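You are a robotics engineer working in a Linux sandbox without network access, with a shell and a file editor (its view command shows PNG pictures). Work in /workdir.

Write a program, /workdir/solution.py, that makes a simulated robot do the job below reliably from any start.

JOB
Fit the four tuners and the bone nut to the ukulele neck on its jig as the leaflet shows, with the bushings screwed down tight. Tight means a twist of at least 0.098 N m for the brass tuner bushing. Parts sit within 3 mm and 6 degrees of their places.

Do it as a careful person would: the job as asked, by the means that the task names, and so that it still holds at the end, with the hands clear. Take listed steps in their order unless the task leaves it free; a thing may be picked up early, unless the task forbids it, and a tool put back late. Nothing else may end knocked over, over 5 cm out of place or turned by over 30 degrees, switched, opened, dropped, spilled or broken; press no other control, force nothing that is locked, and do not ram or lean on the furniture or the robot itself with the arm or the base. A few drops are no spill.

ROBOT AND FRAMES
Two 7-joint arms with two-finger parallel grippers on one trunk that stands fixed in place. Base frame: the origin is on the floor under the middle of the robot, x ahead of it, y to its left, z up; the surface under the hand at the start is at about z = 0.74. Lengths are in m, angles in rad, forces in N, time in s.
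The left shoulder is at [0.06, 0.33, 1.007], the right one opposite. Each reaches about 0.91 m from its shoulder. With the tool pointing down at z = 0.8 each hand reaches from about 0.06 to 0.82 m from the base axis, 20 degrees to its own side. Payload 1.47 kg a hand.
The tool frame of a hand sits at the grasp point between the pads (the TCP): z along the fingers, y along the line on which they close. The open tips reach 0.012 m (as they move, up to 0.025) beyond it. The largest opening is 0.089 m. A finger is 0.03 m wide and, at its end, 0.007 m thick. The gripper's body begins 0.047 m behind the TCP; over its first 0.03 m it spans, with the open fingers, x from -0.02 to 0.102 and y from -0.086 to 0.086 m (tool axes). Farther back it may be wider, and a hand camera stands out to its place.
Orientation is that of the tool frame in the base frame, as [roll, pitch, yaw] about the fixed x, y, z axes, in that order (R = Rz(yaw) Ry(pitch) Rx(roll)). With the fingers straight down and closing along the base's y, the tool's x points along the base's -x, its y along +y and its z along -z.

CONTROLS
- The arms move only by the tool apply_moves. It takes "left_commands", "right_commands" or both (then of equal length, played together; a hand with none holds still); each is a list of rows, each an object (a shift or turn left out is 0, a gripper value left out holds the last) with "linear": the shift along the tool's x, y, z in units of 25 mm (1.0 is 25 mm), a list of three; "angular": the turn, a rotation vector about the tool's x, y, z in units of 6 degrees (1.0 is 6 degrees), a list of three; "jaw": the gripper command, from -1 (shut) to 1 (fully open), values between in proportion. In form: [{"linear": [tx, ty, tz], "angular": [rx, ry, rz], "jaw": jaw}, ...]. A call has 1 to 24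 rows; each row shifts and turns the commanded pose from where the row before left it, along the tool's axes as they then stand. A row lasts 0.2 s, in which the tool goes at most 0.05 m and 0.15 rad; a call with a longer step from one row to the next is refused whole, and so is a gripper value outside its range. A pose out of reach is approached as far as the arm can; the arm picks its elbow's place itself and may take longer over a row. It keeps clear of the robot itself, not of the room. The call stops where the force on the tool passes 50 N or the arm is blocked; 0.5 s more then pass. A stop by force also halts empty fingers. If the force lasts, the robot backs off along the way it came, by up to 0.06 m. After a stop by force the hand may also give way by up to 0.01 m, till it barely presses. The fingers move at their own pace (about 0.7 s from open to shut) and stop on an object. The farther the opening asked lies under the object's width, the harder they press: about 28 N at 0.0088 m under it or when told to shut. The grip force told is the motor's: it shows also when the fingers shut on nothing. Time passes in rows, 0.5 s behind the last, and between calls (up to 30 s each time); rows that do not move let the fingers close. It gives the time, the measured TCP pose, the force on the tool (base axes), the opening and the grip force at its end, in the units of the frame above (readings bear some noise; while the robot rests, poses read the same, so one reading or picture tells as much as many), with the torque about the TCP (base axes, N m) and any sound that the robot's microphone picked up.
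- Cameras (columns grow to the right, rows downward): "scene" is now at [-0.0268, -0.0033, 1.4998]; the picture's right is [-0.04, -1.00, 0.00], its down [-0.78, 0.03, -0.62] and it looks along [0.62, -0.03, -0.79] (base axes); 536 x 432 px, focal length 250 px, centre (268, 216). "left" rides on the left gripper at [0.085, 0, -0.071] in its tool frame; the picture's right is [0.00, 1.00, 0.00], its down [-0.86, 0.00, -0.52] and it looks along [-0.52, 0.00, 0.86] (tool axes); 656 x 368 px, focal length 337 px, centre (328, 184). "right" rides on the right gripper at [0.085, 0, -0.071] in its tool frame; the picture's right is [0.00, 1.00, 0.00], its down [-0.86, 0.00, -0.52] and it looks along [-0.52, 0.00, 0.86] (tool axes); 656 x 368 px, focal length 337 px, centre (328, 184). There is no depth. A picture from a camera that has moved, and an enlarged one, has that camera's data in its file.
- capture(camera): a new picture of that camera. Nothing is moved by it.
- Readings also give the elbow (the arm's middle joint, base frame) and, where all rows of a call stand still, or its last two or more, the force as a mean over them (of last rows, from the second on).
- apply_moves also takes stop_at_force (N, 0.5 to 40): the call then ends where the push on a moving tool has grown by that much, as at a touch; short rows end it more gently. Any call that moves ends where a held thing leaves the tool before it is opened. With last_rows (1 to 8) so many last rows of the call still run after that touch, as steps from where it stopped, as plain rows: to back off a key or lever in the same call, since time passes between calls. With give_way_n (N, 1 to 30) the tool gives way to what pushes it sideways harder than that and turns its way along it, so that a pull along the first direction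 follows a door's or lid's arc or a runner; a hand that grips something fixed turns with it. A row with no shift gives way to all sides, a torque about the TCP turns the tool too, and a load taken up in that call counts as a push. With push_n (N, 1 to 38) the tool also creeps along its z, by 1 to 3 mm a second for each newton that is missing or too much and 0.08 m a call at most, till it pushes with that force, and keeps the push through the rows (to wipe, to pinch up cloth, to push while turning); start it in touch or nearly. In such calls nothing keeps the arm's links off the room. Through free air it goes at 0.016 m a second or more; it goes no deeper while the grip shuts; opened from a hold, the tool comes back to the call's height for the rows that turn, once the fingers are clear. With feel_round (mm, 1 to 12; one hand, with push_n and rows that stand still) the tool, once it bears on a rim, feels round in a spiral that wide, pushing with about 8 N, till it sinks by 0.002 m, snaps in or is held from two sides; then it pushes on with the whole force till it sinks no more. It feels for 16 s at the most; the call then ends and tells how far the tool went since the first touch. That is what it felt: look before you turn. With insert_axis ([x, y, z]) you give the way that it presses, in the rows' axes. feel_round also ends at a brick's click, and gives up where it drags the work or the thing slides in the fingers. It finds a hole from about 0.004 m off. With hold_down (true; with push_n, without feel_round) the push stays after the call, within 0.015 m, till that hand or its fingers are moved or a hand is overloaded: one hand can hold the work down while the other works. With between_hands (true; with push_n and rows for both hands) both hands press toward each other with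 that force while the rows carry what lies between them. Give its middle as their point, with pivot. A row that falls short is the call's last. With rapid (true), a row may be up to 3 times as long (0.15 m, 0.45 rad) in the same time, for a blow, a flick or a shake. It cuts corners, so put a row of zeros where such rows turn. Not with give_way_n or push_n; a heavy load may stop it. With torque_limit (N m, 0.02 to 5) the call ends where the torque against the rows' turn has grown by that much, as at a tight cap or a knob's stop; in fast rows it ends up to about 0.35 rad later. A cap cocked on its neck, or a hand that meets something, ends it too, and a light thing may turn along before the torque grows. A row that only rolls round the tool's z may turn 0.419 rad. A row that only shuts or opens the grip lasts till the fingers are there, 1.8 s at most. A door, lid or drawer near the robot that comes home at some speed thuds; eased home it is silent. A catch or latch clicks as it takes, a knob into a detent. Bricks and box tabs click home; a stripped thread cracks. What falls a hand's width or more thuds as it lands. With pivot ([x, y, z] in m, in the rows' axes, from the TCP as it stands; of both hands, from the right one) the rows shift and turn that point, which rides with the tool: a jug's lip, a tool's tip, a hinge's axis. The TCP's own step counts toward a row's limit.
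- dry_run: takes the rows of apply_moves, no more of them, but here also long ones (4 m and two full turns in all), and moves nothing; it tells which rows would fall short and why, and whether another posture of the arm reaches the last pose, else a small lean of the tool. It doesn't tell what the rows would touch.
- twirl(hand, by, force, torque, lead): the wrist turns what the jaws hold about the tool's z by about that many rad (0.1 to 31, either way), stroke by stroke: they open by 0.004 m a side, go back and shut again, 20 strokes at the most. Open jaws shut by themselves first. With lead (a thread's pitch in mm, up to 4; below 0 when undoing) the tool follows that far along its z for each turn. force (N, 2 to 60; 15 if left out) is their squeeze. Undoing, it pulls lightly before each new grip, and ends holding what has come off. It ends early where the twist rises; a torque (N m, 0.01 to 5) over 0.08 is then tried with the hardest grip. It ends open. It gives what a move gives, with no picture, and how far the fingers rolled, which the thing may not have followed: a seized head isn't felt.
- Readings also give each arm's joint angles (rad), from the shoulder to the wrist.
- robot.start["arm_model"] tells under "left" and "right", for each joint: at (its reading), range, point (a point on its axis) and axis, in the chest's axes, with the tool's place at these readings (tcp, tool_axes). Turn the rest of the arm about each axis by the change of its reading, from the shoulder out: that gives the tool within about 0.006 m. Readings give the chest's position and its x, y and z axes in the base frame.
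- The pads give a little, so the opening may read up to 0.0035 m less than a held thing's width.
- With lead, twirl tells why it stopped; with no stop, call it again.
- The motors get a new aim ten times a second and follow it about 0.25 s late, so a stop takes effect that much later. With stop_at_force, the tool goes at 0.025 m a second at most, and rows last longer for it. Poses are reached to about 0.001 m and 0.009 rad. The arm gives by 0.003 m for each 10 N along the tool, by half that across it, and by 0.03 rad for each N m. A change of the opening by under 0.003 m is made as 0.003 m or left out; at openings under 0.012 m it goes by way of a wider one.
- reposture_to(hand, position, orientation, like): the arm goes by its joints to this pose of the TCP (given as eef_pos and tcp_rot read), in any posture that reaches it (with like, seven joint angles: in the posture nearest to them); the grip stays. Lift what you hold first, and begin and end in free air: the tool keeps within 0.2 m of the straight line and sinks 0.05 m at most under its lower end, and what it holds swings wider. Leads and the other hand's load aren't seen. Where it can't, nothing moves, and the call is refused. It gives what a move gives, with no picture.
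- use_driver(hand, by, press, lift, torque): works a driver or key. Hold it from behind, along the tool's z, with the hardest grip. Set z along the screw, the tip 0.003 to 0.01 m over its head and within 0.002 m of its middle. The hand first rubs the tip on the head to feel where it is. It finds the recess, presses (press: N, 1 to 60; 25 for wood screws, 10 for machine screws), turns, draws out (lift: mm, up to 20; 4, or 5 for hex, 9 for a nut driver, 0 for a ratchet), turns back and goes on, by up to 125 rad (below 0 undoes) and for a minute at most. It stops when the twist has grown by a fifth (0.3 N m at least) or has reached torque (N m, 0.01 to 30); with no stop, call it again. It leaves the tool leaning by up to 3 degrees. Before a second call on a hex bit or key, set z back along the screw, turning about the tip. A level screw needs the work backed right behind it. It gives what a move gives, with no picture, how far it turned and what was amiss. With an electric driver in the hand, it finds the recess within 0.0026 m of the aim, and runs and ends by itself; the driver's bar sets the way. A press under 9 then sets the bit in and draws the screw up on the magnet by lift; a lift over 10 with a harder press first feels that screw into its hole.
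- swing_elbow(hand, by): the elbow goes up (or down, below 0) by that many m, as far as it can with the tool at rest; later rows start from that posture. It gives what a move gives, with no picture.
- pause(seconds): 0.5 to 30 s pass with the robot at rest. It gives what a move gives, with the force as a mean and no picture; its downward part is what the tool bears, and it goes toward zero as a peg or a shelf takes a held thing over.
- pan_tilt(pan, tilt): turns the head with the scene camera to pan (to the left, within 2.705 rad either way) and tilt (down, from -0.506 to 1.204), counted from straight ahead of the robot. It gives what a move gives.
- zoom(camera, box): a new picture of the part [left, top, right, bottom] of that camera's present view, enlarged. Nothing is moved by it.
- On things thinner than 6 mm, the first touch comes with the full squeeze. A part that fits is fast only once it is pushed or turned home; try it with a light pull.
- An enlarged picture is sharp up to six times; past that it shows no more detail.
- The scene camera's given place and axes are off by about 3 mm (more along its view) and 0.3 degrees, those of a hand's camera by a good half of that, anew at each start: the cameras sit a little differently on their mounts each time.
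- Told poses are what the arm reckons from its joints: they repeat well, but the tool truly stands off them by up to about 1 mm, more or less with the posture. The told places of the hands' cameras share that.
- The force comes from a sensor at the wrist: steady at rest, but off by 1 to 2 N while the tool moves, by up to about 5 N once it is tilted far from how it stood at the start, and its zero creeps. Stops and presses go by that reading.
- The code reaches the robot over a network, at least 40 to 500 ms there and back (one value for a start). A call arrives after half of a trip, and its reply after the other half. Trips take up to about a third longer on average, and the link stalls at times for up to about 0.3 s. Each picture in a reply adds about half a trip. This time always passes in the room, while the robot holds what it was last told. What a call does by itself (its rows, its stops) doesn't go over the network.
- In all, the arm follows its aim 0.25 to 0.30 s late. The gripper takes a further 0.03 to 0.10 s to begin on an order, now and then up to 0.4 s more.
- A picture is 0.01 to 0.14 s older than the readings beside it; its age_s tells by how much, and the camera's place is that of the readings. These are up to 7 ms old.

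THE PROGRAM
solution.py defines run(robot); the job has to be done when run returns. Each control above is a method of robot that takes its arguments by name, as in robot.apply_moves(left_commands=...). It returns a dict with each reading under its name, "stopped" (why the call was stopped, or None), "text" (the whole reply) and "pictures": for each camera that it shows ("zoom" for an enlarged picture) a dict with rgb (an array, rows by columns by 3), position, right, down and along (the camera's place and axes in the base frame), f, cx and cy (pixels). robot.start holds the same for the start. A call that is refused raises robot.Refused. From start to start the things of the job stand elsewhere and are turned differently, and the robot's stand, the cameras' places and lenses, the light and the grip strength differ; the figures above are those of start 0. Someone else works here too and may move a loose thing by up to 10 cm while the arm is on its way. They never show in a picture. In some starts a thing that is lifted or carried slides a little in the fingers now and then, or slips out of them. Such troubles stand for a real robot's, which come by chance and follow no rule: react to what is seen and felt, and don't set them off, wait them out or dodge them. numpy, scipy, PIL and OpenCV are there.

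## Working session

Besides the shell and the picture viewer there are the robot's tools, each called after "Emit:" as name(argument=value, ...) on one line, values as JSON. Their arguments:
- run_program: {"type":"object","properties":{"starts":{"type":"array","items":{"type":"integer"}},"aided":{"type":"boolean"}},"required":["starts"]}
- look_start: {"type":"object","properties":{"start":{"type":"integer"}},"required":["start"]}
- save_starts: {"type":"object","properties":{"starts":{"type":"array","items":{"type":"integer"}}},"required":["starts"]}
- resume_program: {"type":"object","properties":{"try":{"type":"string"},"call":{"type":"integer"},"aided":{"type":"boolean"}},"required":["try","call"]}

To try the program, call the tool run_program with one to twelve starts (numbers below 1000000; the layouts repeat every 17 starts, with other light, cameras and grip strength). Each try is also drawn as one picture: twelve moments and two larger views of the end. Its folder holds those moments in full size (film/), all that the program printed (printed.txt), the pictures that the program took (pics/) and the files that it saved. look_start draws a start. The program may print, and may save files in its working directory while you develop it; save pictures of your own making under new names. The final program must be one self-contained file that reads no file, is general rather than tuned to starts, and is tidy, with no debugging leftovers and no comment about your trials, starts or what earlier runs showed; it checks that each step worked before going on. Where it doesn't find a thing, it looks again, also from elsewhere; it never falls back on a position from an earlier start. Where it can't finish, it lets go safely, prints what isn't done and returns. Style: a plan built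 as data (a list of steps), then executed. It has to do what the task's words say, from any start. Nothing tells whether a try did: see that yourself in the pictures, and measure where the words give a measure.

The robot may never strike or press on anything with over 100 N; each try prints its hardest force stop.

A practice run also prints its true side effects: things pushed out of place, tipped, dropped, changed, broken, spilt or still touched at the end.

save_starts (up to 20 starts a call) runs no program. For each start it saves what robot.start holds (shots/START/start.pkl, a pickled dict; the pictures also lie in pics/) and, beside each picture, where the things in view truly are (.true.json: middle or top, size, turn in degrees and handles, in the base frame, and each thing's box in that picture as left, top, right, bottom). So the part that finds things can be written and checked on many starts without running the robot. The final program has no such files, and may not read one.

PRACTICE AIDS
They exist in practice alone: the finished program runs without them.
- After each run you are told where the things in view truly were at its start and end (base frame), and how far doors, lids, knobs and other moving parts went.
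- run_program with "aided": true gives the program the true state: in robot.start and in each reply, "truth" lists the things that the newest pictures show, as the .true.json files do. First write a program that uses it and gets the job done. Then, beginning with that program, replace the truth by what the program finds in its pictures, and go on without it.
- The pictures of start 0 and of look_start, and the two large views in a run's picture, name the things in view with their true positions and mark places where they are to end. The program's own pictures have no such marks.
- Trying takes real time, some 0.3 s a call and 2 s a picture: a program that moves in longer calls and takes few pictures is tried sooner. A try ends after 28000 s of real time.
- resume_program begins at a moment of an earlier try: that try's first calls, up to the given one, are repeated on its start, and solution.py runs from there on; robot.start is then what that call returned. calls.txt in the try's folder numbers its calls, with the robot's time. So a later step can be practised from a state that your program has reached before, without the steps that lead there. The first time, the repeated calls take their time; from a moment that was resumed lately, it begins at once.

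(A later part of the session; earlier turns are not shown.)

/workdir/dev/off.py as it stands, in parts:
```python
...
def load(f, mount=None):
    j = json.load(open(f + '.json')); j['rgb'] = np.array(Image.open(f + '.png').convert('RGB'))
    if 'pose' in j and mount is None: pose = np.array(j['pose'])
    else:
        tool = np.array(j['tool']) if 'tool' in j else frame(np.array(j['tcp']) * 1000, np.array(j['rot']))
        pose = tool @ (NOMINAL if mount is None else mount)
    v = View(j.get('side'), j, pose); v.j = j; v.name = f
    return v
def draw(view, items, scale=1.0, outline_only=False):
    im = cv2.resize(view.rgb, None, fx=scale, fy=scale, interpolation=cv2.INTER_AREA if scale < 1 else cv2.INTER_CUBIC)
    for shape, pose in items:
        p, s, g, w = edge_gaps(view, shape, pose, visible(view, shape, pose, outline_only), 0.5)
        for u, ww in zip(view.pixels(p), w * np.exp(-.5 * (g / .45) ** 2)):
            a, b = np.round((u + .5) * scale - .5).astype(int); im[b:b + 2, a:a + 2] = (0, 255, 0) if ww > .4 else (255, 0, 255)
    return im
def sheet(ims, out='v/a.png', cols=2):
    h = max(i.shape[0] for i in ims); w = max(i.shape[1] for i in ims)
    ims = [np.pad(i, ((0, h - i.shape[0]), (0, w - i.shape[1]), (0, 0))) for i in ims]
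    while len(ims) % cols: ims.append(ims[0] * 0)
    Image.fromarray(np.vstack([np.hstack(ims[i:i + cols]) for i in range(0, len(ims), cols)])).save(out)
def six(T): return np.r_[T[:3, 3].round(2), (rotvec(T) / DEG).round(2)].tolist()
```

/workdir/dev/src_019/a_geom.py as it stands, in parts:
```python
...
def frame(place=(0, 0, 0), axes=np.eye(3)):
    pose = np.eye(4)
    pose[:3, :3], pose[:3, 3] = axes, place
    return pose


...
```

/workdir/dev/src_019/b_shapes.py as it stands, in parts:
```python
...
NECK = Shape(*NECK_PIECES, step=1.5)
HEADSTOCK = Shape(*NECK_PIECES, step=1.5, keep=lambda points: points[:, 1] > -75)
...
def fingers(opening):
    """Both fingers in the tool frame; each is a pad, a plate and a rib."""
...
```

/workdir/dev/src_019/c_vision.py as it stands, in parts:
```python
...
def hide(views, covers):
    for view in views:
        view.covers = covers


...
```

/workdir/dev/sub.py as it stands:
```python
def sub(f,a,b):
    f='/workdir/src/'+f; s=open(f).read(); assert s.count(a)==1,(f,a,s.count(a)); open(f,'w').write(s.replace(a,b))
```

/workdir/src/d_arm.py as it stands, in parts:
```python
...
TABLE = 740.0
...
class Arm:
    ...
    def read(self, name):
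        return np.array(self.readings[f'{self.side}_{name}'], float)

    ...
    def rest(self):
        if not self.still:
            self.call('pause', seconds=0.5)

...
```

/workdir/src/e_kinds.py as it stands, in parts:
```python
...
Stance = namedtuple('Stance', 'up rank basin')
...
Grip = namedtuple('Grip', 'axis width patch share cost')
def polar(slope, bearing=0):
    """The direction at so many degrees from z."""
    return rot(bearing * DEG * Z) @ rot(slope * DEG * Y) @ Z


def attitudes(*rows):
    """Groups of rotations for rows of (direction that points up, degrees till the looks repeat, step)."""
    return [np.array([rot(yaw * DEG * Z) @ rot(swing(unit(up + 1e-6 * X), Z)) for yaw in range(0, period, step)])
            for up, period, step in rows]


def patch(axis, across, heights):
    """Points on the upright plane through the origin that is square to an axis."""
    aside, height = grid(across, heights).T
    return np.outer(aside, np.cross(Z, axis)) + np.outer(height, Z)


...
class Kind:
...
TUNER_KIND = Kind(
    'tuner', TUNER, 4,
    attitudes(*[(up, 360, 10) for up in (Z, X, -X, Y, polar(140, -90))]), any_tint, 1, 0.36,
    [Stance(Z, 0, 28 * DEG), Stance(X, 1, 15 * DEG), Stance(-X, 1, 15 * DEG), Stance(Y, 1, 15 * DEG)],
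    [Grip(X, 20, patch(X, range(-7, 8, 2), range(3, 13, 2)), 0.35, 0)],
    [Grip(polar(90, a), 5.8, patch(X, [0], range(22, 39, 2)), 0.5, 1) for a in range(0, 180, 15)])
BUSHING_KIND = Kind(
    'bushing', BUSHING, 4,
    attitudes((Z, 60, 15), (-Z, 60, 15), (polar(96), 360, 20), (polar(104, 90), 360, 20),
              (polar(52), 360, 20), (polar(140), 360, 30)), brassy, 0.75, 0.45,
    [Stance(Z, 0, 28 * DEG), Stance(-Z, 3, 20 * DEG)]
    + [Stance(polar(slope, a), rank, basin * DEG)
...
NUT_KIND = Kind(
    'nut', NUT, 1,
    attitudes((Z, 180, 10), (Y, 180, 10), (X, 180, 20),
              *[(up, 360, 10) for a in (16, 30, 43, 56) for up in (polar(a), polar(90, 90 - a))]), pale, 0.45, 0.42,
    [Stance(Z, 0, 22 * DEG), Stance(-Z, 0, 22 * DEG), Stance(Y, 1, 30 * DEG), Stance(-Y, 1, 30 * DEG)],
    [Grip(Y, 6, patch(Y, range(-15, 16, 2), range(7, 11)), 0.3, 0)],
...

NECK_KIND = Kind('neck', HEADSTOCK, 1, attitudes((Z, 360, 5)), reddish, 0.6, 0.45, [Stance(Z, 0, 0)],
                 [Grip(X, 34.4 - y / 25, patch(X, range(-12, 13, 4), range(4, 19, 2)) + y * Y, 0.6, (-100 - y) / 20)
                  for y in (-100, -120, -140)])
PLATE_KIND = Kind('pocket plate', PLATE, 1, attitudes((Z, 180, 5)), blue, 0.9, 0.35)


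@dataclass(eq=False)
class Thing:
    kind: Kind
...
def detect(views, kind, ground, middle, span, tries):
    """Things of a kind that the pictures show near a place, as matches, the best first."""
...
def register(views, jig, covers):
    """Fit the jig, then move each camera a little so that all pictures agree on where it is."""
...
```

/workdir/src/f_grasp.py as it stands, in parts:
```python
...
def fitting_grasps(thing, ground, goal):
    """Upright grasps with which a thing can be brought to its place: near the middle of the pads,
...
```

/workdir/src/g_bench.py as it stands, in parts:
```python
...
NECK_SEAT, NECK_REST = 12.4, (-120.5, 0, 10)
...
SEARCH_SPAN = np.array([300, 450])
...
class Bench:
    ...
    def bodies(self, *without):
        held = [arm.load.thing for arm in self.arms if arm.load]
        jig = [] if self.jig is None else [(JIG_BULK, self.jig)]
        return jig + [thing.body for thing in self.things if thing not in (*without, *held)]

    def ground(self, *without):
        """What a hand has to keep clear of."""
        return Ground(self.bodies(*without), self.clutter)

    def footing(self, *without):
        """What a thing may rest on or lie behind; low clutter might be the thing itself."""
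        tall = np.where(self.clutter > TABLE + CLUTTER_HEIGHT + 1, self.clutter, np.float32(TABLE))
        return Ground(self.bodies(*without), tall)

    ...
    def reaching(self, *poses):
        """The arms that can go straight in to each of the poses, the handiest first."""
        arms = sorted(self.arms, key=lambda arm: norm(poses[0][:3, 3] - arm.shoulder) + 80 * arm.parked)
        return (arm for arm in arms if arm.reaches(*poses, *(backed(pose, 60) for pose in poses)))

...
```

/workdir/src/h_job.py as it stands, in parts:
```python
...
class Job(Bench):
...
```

View /workdir/v/a.png

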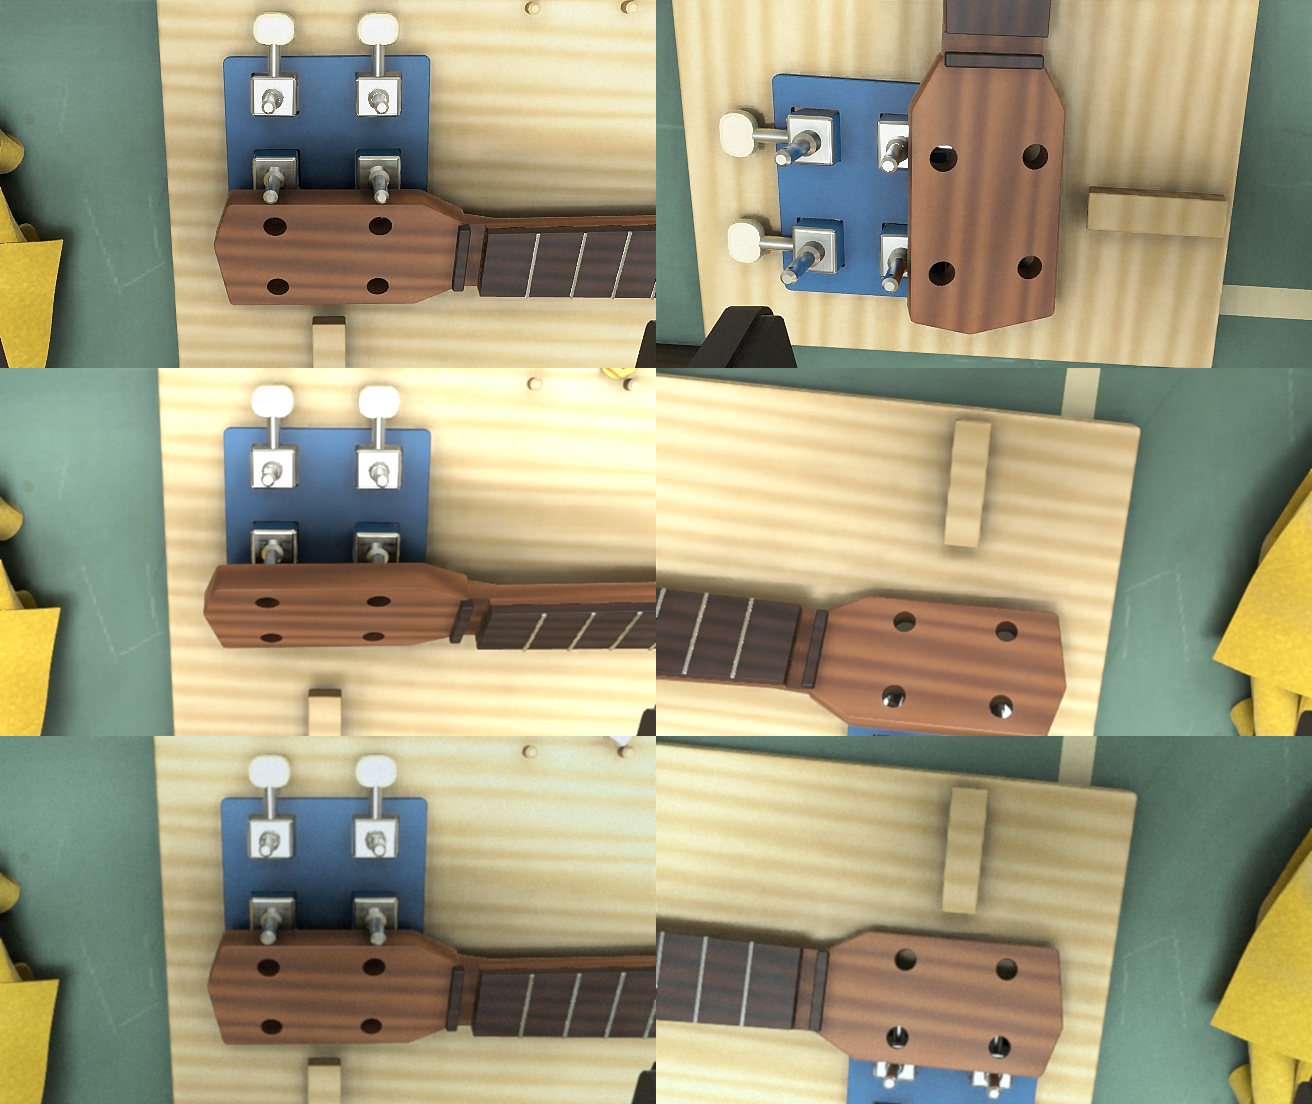

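```bash
cd /workdir && export OMP_NUM_THREADS=1; grep -n "state" runs/020_start*/log.txt | head -30 | tr '\n' ' '; grep -n DROP runs/020_start*/log.txt; cat > dev/n4.py <<'E'
exec(open('/workdir/dev/off.py').read())
KS=dict(tuner=TUNER_KIND,bushing=BUSHING_KIND,nut=NUT_KIND,neck=NECK_KIND)
class R: pass
ims=[]
for r,st,ns in [('020_start9',1,range(107,119)),('020_start3',7,range(159,171)),('020_start11',3,range(130,142))]:
    rb=R(); rb.start=pickle.load(open('shots/0/start.pkl','rb')); j=Job(rb)
    j.jig,cl,ts=pickle.load(open(f'runs/{r}/state{st}.pkl','rb')); j.clutter=np.float32(cl)+np.float32(TABLE); j.things=[Thing(KS[k],p,f) for k,p,f in ts if k!='neck']
    vs=[load(f'runs/{r}/p{n:03d}') for n in ns]
    for v in vs: v.own=[(fingers(89),np.array(v.j['tool']))]
    m=register(vs,j.jig,j.bodies()[1:]); hide(vs,j.bodies()); t=time.time()
    ms=detect(vs,NECK_KIND,j.footing(),j.middle,SEARCH_SPAN,int(sys.argv[1]))
    print(r,round(m.score,2),len(j.things),round(time.time()-t,1),[(round(m.score,2),np.round(six(inv(j.jig)@m.pose)).tolist()) for m in ms[:3]])
    neck=Thing(NECK_KIND,ms[0].pose); j.things.append(neck); rest=j.jig@frame(NECK_REST)
    gs=fitting_grasps(neck,j.ground(neck),rest); print([(round(g.cost,1),six(g.pose),[a.side for a in j.reaching(g.pose,rest@inv(neck.pose)@g.pose)]) for g in gs[:3]])
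    ims+=[draw(vs[i],[(NECK,neck.pose)]) for i in (4,1)]
sheet(ims,'v/a.png',2)
E
python3 - <<'E'
exec(open('dev/sub.py').read())
sub('e_kinds.py', """NECK_KIND = Kind('neck', HEADSTOCK, 1, attitudes((Z, 360, 5)), reddish, 0.6, 0.45, [Stance(Z, 0, 0)],
                 [Grip(X, 34.4 - y / 25, patch(X, range(-12, 13, 4), range(4, 19, 2)) + y * Y, 0.6, (-100 - y) / 20)
                  for y in (-100, -120, -140)])
""", """NECK_KIND = Kind(
    'neck', HEADSTOCK, 1,
    attitudes(*[(polar(roll), 360, 5) for roll in (0, -15, 15, -30, 30, -45, 45)]), reddish, 0.6, 0.45,
    [Stance(Z, 0, 0)],
    [Grip(X, 34.4 - y / 25, patch(X, range(-12, 13, 4), range(4, 19, 2)) + y * Y, 0.6, (-100 - y) / 20)
     for y in (-100, -120, -140)])

""")
E
python3 dev/n4.py 20
```

```text
runs/020_start11/log.txt:251:  state 1 runs/020_start11/log.txt:254:  state 2 runs/020_start11/log.txt:956:  state 3 runs/020_start11/log.txt:1271:  state 4 runs/020_start11/log.txt:1577:  state 5 runs/020_start11/log.txt:1908:  state 6 runs/020_start11/log.txt:2221:  state 7 runs/020_start11/log.txt:2543:  state 8 runs/020_start3/log.txt:293:  state 1 runs/020_start3/log.txt:296:  state 2 runs/020_start3/log.txt:513:  state 3 runs/020_start3/log.txt:516:  state 4 runs/020_start3/log.txt:624:  state 5 runs/020_start3/log.txt:627:  state 6 runs/020_start3/log.txt:1037:  state 7 runs/020_start3/log.txt:1213:  state 8 runs/020_start9/log.txt:891:  state 1 runs/020_start9/log.txt:1099:  state 2 runs/020_start9/log.txt:1390:  state 3 runs/020_start9/log.txt:1750:  state 4 runs/020_start9/log.txt:2116:  state 5 runs/020_start9/log.txt:2320:  state 6 runs/020_start11/log.txt:953:  DROP -27.43996509127699
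runs/020_start3/log.txt:1034:  DROP -27.43996509127699
runs/020_start9/log.txt:888:  DROP -27.43996509127699
020_start9 0.56 9 12.0 [(0.58, [-50.0, -0.0, 10.0, 1.0, -19.0, -0.0]), (0.5, [-50.0, 0.0, 13.0, 1.0, -25.0, -0.0]), (0.23, [-49.0, 1.0, 18.0, -1.0, -41.0, 2.0])]
[(np.float64(6.9), [555.42, 147.56, 793.05, 117.33, 116.53, 20.65], ['right']), (np.float64(8.0), [555.1, 127.55, 793.47, 117.33, 116.53, 20.65], ['left', 'right']), (np.float64(9.3), [555.03, 107.55, 793.19, 117.33, 116.53, 20.65], ['left', 'right'])]
020_start3 0.49 9 12.2 [(0.46, [-36.0, 1.0, 24.0, 2.0, -45.0, -0.0]), (0.21, [-38.0, 1.0, 18.0, 1.0, -28.0, 1.0]), (0.19, [-35.0, 1.0, 15.0, 1.0, -32.0, 1.0])]
[]
020_start11 0.56 9 12.6 [(0.44, [-49.0, 1.0, 11.0, 1.0, -21.0, -0.0]), (0.43, [-49.0, 1.0, 10.0, 1.0, -20.0, -0.0]), (0.35, [-49.0, 1.0, 14.0, 1.0, -28.0, 0.0])]
[(np.float64(7.4), [606.71, -1.89, 793.51, 116.51, 116.28, 22.1], ['right', 'left']), (np.float64(8.7), [606.49, -21.9, 793.83, 116.51, 116.28, 22.1], ['right', 'left']), (np.float64(10.0), [606.27, -41.9, 794.15, 116.51, 116.28, 22.1], ['right', 'left'])]
```

```bash
cd /workdir; ls; ls src dev runs | head -120; wc -l src/*
```

```text
dev
pics
runs
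shots
solution.py
src
start0
tab.py
v
dev:
build.py
c1.py
c2.py
dbg.py
e1.py
e2.py
e3.py
e4.py
e5.py
ebase.py
fing.pkl
g1.py
g2.py
g3.py
g4.py
j1.py
j2.py
k0.py
k1.py
k2.py
k3.py
l1.py
lay0.pkl
lay1.pkl
lay10.pkl
lay11.pkl
lay12.pkl
lay13.pkl
lay16.pkl
lay2.pkl
lay3.pkl
lay4.pkl
lay5.pkl
lay7.pkl
lg.sh
lib0.py
lib1.py
m1.py
m2.py
m3.py
m4.py
m5.py
m6.py
m7.py
map1.py
map2.py
meas.py
mont.py
mounts.pkl
n1.py
n2.py
n3.py
n4.py
off.py
ov.sh
s1.py
s2.py
s3.py
s4.py
s5.py
s6.py
s7.py
s8.py
s9.py
show.py
src_018
src_019
sub.py
sv.py
t1.py
t2.py
t3.py
x1.py
x13left.pkl
y1.py

runs:
002_start1
003_start0
004_start0
005_start2
006_start13
007_start4
008_start0
008_start1
008_start10
008_start11
008_start12
008_start13
008_start16
008_start2
008_start3
008_start4
008_start5
008_start7
009_start1
010_start1
011_start1
012_start18
012_start35
013_start52
014_start19
015_start20
015_start33
016_start34
016_start36
016_start38
016_start39
016_start41
016_start43
016_start44
016_start45
016_start46
016_start47
017_start51
017_start55
017_start58
017_start64
018_start54
   96 src/a_geom.py
  188 src/b_shapes.py
  193 src/c_vision.py
  195 src/d_arm.py
  303 src/e_kinds.py
  142 src/f_grasp.py
  397 src/g_bench.py
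  364 src/h_job.py
 1878 total
```

```bash
cd /workdir; cat src/h_job.py
```

```text
# ---------------------------------------------------------------- the steps of the job

THREAD_START, BUSHING_SEAT = 13.0, HEAD_HEIGHT - 4
LEAD, TWIST = 0.8, 0.2
HEEL_WIDTH = 43.0
POST_TOP = Shape(POST, step=0.5, keep=lambda points: points[:, 2] > 26)
NUDGES = [(0, 0), (-0.9, 0), (0.9, 0), (0, 0.8), (0, -0.8), (-1.6, 0), (1.6, 0)]


def is_at(pose, seat, period=2 * PI):
    """Whether a thing stands well within the allowed 3 mm and 6 degrees of its seat."""
    error = inv(seat) @ pose
    return norm(error[:3, 3]) < 2.2 and max(tilt(error), abs(wrap(heading(error[:3, 0]), period))) < 5 * DEG


class Job(Bench):
    def __init__(self, robot):
        super().__init__(robot)
        self.checked = False

    @property
    def neck(self):
        return self.of_kind(NECK_KIND)[0]

    def tuner_seat(self, hole):
        return self.jig @ upright((*hole, 0), -np.sign(hole[0]) * PI / 2)

    def nut_seats(self):
        return [self.neck.pose @ upright((0, SLOT_Y, HEAD_HEIGHT), half) for half in (0, PI)]

    def tuner_in(self, hole):
        return next((t for t in self.of_kind(TUNER_KIND) if t.fixed and self.over(t, hole)
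                     or is_at(t.pose, self.tuner_seat(hole))), None)

    def bushing_on(self, hole):
        return next((t for t in self.of_kind(BUSHING_KIND) if t.fixed and self.over(t, hole)), None)

    def over(self, thing, hole):
        return norm(moved(inv(self.jig), thing.pose[:3, 3])[:2] - hole) < 8

    def loose(self, kind):
        seated = [self.tuner_in(hole) for hole in HOLES]
        return [thing for thing in self.of_kind(kind) if not thing.fixed and thing not in seated]

    def next_loose(self, kind):
        """The loose thing of a kind that is easiest to take: upright, and near the pocket plate."""
        if not self.loose(kind):
            self.surveyed = False
            raise Trouble(f'no loose {kind.name} was found')
        return min(self.loose(kind), key=lambda t: (t.snags, tilt(t.pose) > 0.1, norm(t.middle - self.jig[:3, 3])))

    def aim_at(self, arm, goal, hover, point, width):
        """Hold the load over its goal and look at both. Sees that it still sits right in the fingers,
        and gives the picture."""
        thing, held = arm.load[:2]
        self.travel(arm, raised(level_hold(goal, held), hover))
        view = arm.look(point, width)
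        match = fit([(view, thing.body[0])], arm.pose @ held, (2, 1, 0.1), (0.03, 0.03, 0.05), 2, arm.pose[:3, :3])
        slid, swung = apart(match.pose, arm.pose @ held)
        if match.score < 0.7 * thing.kind.least_score or slid > 2.5 or tilt(match.pose) > 2 * DEG + 0.8 / thing.kind.shape.radius:
            raise Trouble(f'the {thing.kind.name} sits askew in the fingers')
        arm.load = arm.load._replace(held=inv(arm.pose) @ match.pose)
        view.own.append((thing.body[0], match.pose))
        return view

    def height(self, arm, goal):
        """How far the load is over its goal."""
        arm.rest()
        return (arm.pose @ arm.load.held - goal)[2, 3]

    def lower(self, arm, goal, drop, force):
        """Lower the load from over its goal till it bears; gives how far it stays over the goal."""
        arm.settle(raised(level_hold(goal, arm.load.held), drop))
        arm.shift(-(drop + 3) * Z, 2, stop_at_force=force)
        return self.height(arm, goal)

    def rub(self, arm, goal, offsets):
        """Slide the load through level offsets under a light push; gives how far it stays over its goal."""
        arm.play([frame(offset) @ arm.aim for offset in offsets], push_n=5)
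        return self.height(arm, goal)

    def insert(self, arm, goal, drop, force, slack):
        """Lower the load to its goal; where it lands on a rim, try again a little to the side."""
        for nudge in NUDGES:
            if self.lower(arm, frame(arm.aim[:3, :2] @ nudge) @ goal, drop, force) < slack:
                return
            arm.shift(2 * Z)
        raise Trouble(f'the {arm.load.thing.kind.name} would not go in')

    def press(self, arm, point):
        """Press a thing home at a point on its top with the tips of the shut fingers."""
        arm.set_opening(0)
        arm.move(tool(point + (6 + fingertip(0)) * Z, lean_and_yaw(arm.aim)[1]), 12)
        arm.shift(-11 * Z, 1.5, stop_at_force=10)
        arm.shift(35 * Z, 12)

    def refit_jig(self, view, shape, pose, shift=2.0, turn=0.001):
        """Correct the jig's place by a picture of a shape that is fixed to it."""
        match = fit([(view, shape)], pose, (shift, shift, 0), (0, 0, turn), 3)
        if match.score < 0.25:
            self.surveyed = False
            raise Trouble('the jig is not where it was')
        self.move_jig(match.pose @ inv(pose) @ self.jig)

    # -- clearing the jig

    def in_the_way(self):
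        """Loose things on or beside the pocket plate, and small ones where the neck will lie."""
        def blocks(thing):
            x, y = moved(inv(self.jig), thing.points)[:, :2].T
            on_bed = (abs(x) < 42) & (y > -335) & (y < 0) & (thing.kind is not TUNER_KIND)
            return (on_bed | (abs(x) < 62) & (abs(y) < 60)).any()

        loose = [] if self.has_neck() else [thing for kind in [NECK_KIND, *PARTS] for thing in self.loose(kind)]
        return [thing for thing in loose if blocks(thing)]

    def is_clear(self):
        return not self.in_the_way()

    def clear_jig(self):
        for _ in self.in_the_way():
            thing = max(self.in_the_way(), key=lambda t: (t.kind is NECK_KIND, -t.snags, t.points[:, 2].max()))
            (self.rest_neck if thing.kind is NECK_KIND else self.carry_aside)(thing)

    # -- tuners

    def fit_tuner(self, hole):
        tuner = self.next_loose(TUNER_KIND)
        arm, goal = self.fetch(tuner, [self.tuner_seat(hole)])
        view = self.aim_at(arm, goal, 14, moved(self.jig, (*hole / 2, 12)), 130)
        view.covers = self.bodies()[1:]
        self.refit_jig(view, PLATE, self.jig)
        self.insert(arm, self.tuner_seat(hole), 7, 3, 2)
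        self.release(arm, 4)
        view = self.look(arm, tuner.middle, 80, tuner)
        match = fit_level([view], TUNER, self.tuner_seat(hole), 2)
        tuner.pose = match.pose
        if match.score < TUNER_KIND.least_score or not self.tuner_in(hole):
            self.doubt(tuner, 'was not seen to stand in its pocket')

    # -- neck

    def check_tuners(self):
        doubtful = [self.tuner_in(hole) for hole in HOLES]
        for views in self.glances(moved(self.jig, 15 * Z), 130, 3, *doubtful):
            doubtful = [t for t in doubtful if fit_level(views, TUNER, t.pose, 2).score < 0.8 * TUNER_KIND.least_score]
            if not doubtful:
                return
        self.lose(doubtful[0], 'is no longer in its pocket')

    def lay_neck(self):
        neck, seat = self.next_loose(NECK_KIND), raised(self.jig, NECK_SEAT)
        self.check_tuners()
        arm, _ = self.fetch(neck, [seat])
        self.aim_at(arm, seat, POST_HEIGHT - NECK_SEAT + 12, moved(seat, (0, -50, 50)), 200)
        self.insert(arm, seat, POST_HEIGHT - NECK_SEAT + 6, 6, 8)
        for radius in (0.8, 1.5, 2.2, 3):
            if self.height(arm, seat) > 1.5:
                self.rub(arm, seat, [*ring(disc(radius, sides=12), 0), radius * X, 0 * X])
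        self.release(arm, 5)
        self.press(arm, moved(seat, (0, -100, FRETBOARD_HEIGHT + 1)))
        for views in self.glances(moved(seat, (0, -15, HEAD_HEIGHT)), 140, 3, neck):
            match = fit([(v, NECK) for v in views], seat, (2, 2, 2), (0.03, 0.03, 0.03), 2)
            if match.score > NECK_KIND.least_score and is_at(match.pose, seat):
                neck.pose = fit_level(views, NECK, seat, 2).pose
                for thing in (neck, *map(self.tuner_in, HOLES)):
                    thing.fixed = True
                return
        self.doubt(neck, 'does not lie flat over the posts')

    def hold_neck(self, arm):
        """Grip the neck near its heel, square on the jig, so that screwing cannot turn it."""
        grip = tool((0, -255, NECK_SEAT + 7 + fingertip(HEEL_WIDTH)), PI / 2)
        if not arm.reaches(self.jig @ grip, self.jig @ raised(grip, 60)):
            return
        self.fly(arm, self.jig @ raised(grip, 60), WIDE_OPEN)
        view = arm.look(moved(self.jig, (0, -280, 10)), 100)
        view.covers = self.bodies()[1:]
        self.refit_jig(view, JIG, self.jig, 0.1, 0.02)
        arm.settle(self.jig @ grip)
        arm.set_opening(0)
        if abs(arm.opening - HEEL_WIDTH) > 5:
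            self.surveyed = False
            raise Trouble('the neck was not gripped as meant')
        self.neck.pose = frame(self.neck.pose[:3, 3], self.jig[:3, :3])

    # -- bushings

    def start_bushing(self, hole):
        bushing = self.next_loose(BUSHING_KIND)
        drop = POST_HEIGHT - NECK_SEAT - THREAD_START + 3
        goals = [self.neck.pose @ upright((*hole, THREAD_START), turn) for turn in np.arange(4) * PI / 6]
        arm, goal = self.fetch(bushing, goals)
        view = self.aim_at(arm, goal, drop + 12, goal[:3, 3] + 18 * Z, 70)
        tuner = self.tuner_in(hole)
        view.covers = self.bodies(tuner)
        post = fit([(view, POST_TOP)], frame((*goal[:2, 3], self.jig[2, 3])), (1.2, 1.2, 0), (0, 0, 0), 2.5)
        if post.score < 0.3:
            self.surveyed = False
            raise Trouble('the post is not where it was')
        goal[:2, 3] = tuner.pose[:2, 3] = post.pose[:2, 3]
        self.insert(arm, goal, drop, 4, 4)
        self.release(arm, 4)
        bushing.fixed = True

    def is_tight(self, hole):
        return bool(self.bushing_on(hole)) and self.bushing_on(hole).tight

    def gauge(self, bushing):
        """Find how a bushing is turned and how high it stands on its post; gives that height over
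        the neck's underside."""
        guesses = [upright((*bushing.pose[:2, 3], self.neck.pose[2, 3] + height), yaw * DEG)
                   for height in (BUSHING_SEAT, 10.5, THREAD_START) for yaw in (0, 20, 40)]
        for views in self.glances(bushing.middle, 50, 3, bushing):
            match = max((fit([(v, BUSHING) for v in views], guess, (1, 1, 2), (0, 0, 0.3), 2) for guess in guesses),
                        key=lambda m: m.score)
            if match.score > BUSHING_KIND.least_score:
                bushing.pose = match.pose
                return (match.pose - self.neck.pose)[2, 3]
        self.lose(bushing, 'is not on its post')

    def tighten(self, hole):
        bushing = self.bushing_on(hole)
        height = self.gauge(bushing)
        ground, hand = self.ground(), body_points(20)
        post = np.r_[bushing.pose[:2, 3], self.neck.pose[2, 3] + FLANGE_TOP + 1 + fingertip(12)]
        yaws = [yaw for yaw in heading(bushing.pose[:3, 0]) + np.arange(6) * PI / 3
                if all(ground.room(moved(tool(post + 8 * Z, yaw + a), hand), 6) > 2 for a in np.linspace(-1.6, 1.6, 5))]
        at_head = max(self.arms, key=lambda arm: arm.sign * self.jig[1, 1])
        options = [(abs(angles[6]) + 10 * (arm is not at_head), arm, yaw) for arm, yaw in product(self.arms, yaws)
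                   if (angles := arm.solve(tool(post + height * Z, yaw))) is not None]
        if not options:
            raise Trouble('no hand can turn the bushing')
        _, arm, yaw = min(options, key=lambda option: option[0])
        self.travel(arm, tool(post + 35 * Z, yaw), 20)
        try:
            if arm is at_head:
                self.hold_neck(self.other(arm))
            firm = self.screw(arm, post, height)
            arm.shift(40 * Z, 12)
        finally:
            self.other(arm).set_opening(WIDE_OPEN)
        bushing.tight = self.gauge(bushing) < BUSHING_SEAT + 1.5 and firm

    def screw(self, arm, post, height):
        """Twirl a bushing down, centring on it anew now and then; tells whether the twist rose twice."""
        stops = 0
        for _ in range(10):
            arm.settle(tool(post + height * Z, lean_and_yaw(arm.aim)[1]))
            turn = float(np.clip(2 * PI * (height - BUSHING_SEAT) / LEAD, 8, 13))
            lead = LEAD if height > BUSHING_SEAT + 0.5 else 0.1
            reply = arm.call('twirl', hand=arm.side, by=turn, lead=lead, torque=TWIST)
            arm.aim = arm.pose
            height = max(BUSHING_SEAT, height - lead * turn / (2 * PI))
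            stops += 'torque' in (reply['stopped'] or '')
            if stops == 2:
                return True
        return False

    # -- nut

    def has_nut(self):
        return any(nut.fixed for nut in self.of_kind(NUT_KIND))

    def fit_nut(self):
        nut = self.next_loose(NUT_KIND)
        arm, goal = self.fetch(nut, [raised(seat, 1.2) for seat in self.nut_seats()])
        view = self.aim_at(arm, goal, 15, goal[:3, 3] + 10 * Z, 90)
        view.covers = self.bodies(self.neck)[1:]
        self.refit_jig(view, NECK, self.neck.pose)
        goal = min(self.nut_seats(), key=lambda seat: apart(seat, goal)[1])
        to_ridge = self.neck.pose[:3, 1]
        for offset in (0.6, 1.4, 2.2, 1.0, 3.0):
            height = self.lower(arm, frame(offset * to_ridge) @ goal, 9, 4)
            if 2.2 < height < 6:
                height = self.rub(arm, goal, np.outer(np.linspace(0, -offset - 1.6, 10), to_ridge))
            if height < 2.2:
                break
            arm.shift(4 * Z)
        else:
            raise Trouble('the nut would not go in')
        self.release(arm, 4)
        self.press(arm, moved(goal, NUT_HEIGHT * Z))
        nut.fixed = self.sits(nut)
        if not nut.fixed:
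            self.doubt(nut, 'does not stand in its slot')

    def sits(self, nut):
        """Whether the nut stands in its slot, measured against the neck in the same pictures."""
        for views in self.glances(moved(self.nut_seats()[0], NUT.middle), 80, 3, nut, self.neck):
            self.neck.pose = fit_level(views, NECK, self.neck.pose, 2).pose
            hide(views, self.bodies(nut))
            seat = self.nut_seats()[0]
            match = fit([(v, NUT) for v in views], seat, (2, 1, 2), (0.1, 0.1, 0.05), 2, seat[:3, :3])
            if match.score > NUT_KIND.least_score and is_at(match.pose, seat):
                nut.pose = match.pose
                return True
        return False

    # -- the end

    def look_over(self):
        """See once more that each part is within the allowed 3 mm and 6 degrees of its place."""
        neck = self.neck.pose
        seats = {self.neck: neck, self.of_kind(NUT_KIND)[0]: self.nut_seats()[0]}
        for hole in HOLES:
            bushing = self.bushing_on(hole)
            seats[self.tuner_in(hole)] = self.tuner_seat(hole)
            seats[bushing] = frame(moved(neck, (*hole, BUSHING_SEAT)), bushing.pose[:3, :3])
        for views in self.glances(moved(neck, (0, -15, HEAD_HEIGHT)), 140, 3, *self.things):
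            for thing, seat in list(seats.items()):
                hide(views, self.bodies(thing))
                match = fit([(v, thing.body[0]) for v in views], seat, (1.5, 1.5, 1.5), (0.01, 0.01, 0.06), 2)
                if match.score > thing.kind.least_score / 2 and np.less(apart(match.pose, seat), (3, 6 * DEG)).all():
                    del seats[thing]
            if not seats:
                self.checked = True
                return
        raise Trouble('not seen in place: ' + ', '.join(thing.kind.name for thing in seats))

    def hands_clear(self):
        for arm in self.arms:
            self.park(arm)


Step = namedtuple('Step', 'name action is_done arguments', defaults=[()])
NUMBERED = list(enumerate(HOLES, 1))
PLAN = [
    Step('set up the hand cameras', Job.set_up, lambda job: job.calibrated),
    Step('have the hands empty', Job.empty_hands, Job.hands_are_empty),
    Step('find the jig and the parts', Job.survey, lambda job: job.surveyed),
    Step("clear the neck's place on the jig", Job.clear_jig, Job.is_clear),
    *[Step(f'stand tuner {n} in its pocket', Job.fit_tuner, Job.tuner_in, (hole,)) for n, hole in NUMBERED],
    Step('lay the neck over the posts', Job.lay_neck, Job.has_neck),
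    *[step for n, hole in NUMBERED for step in (
        Step(f'put bushing {n} on its post', Job.start_bushing, Job.bushing_on, (hole,)),
        Step(f'screw bushing {n} tight', Job.tighten, Job.is_tight, (hole,)))],
    Step('stand the nut in its slot', Job.fit_nut, Job.has_nut),
    Step('look the work over', Job.look_over, lambda job: job.checked),
]
TRIES = 8


def attempt(robot, name, action, *arguments):
    try:
        action(*arguments)
    except (Trouble, robot.Refused) as trouble:
        print(f'{name}: {trouble}')


def run(robot):
    job, tries = Job(robot), Counter()

    def open_steps():
        return (step for step in PLAN if job.jig is None and step.arguments or not step.is_done(job, *step.arguments))

    while (step := next(open_steps(), None)) and tries[step.name] < TRIES:
        tries[step.name] += 1
        attempt(robot, step.name, step.action, job, *step.arguments)
    attempt(robot, 'draw the hands back', job.hands_clear)
    undone = [step.name for step in open_steps()]
    print('Not done: ' + '; '.join(undone) if undone else 'Done: tuners, neck, bushings and nut are fitted.')
```

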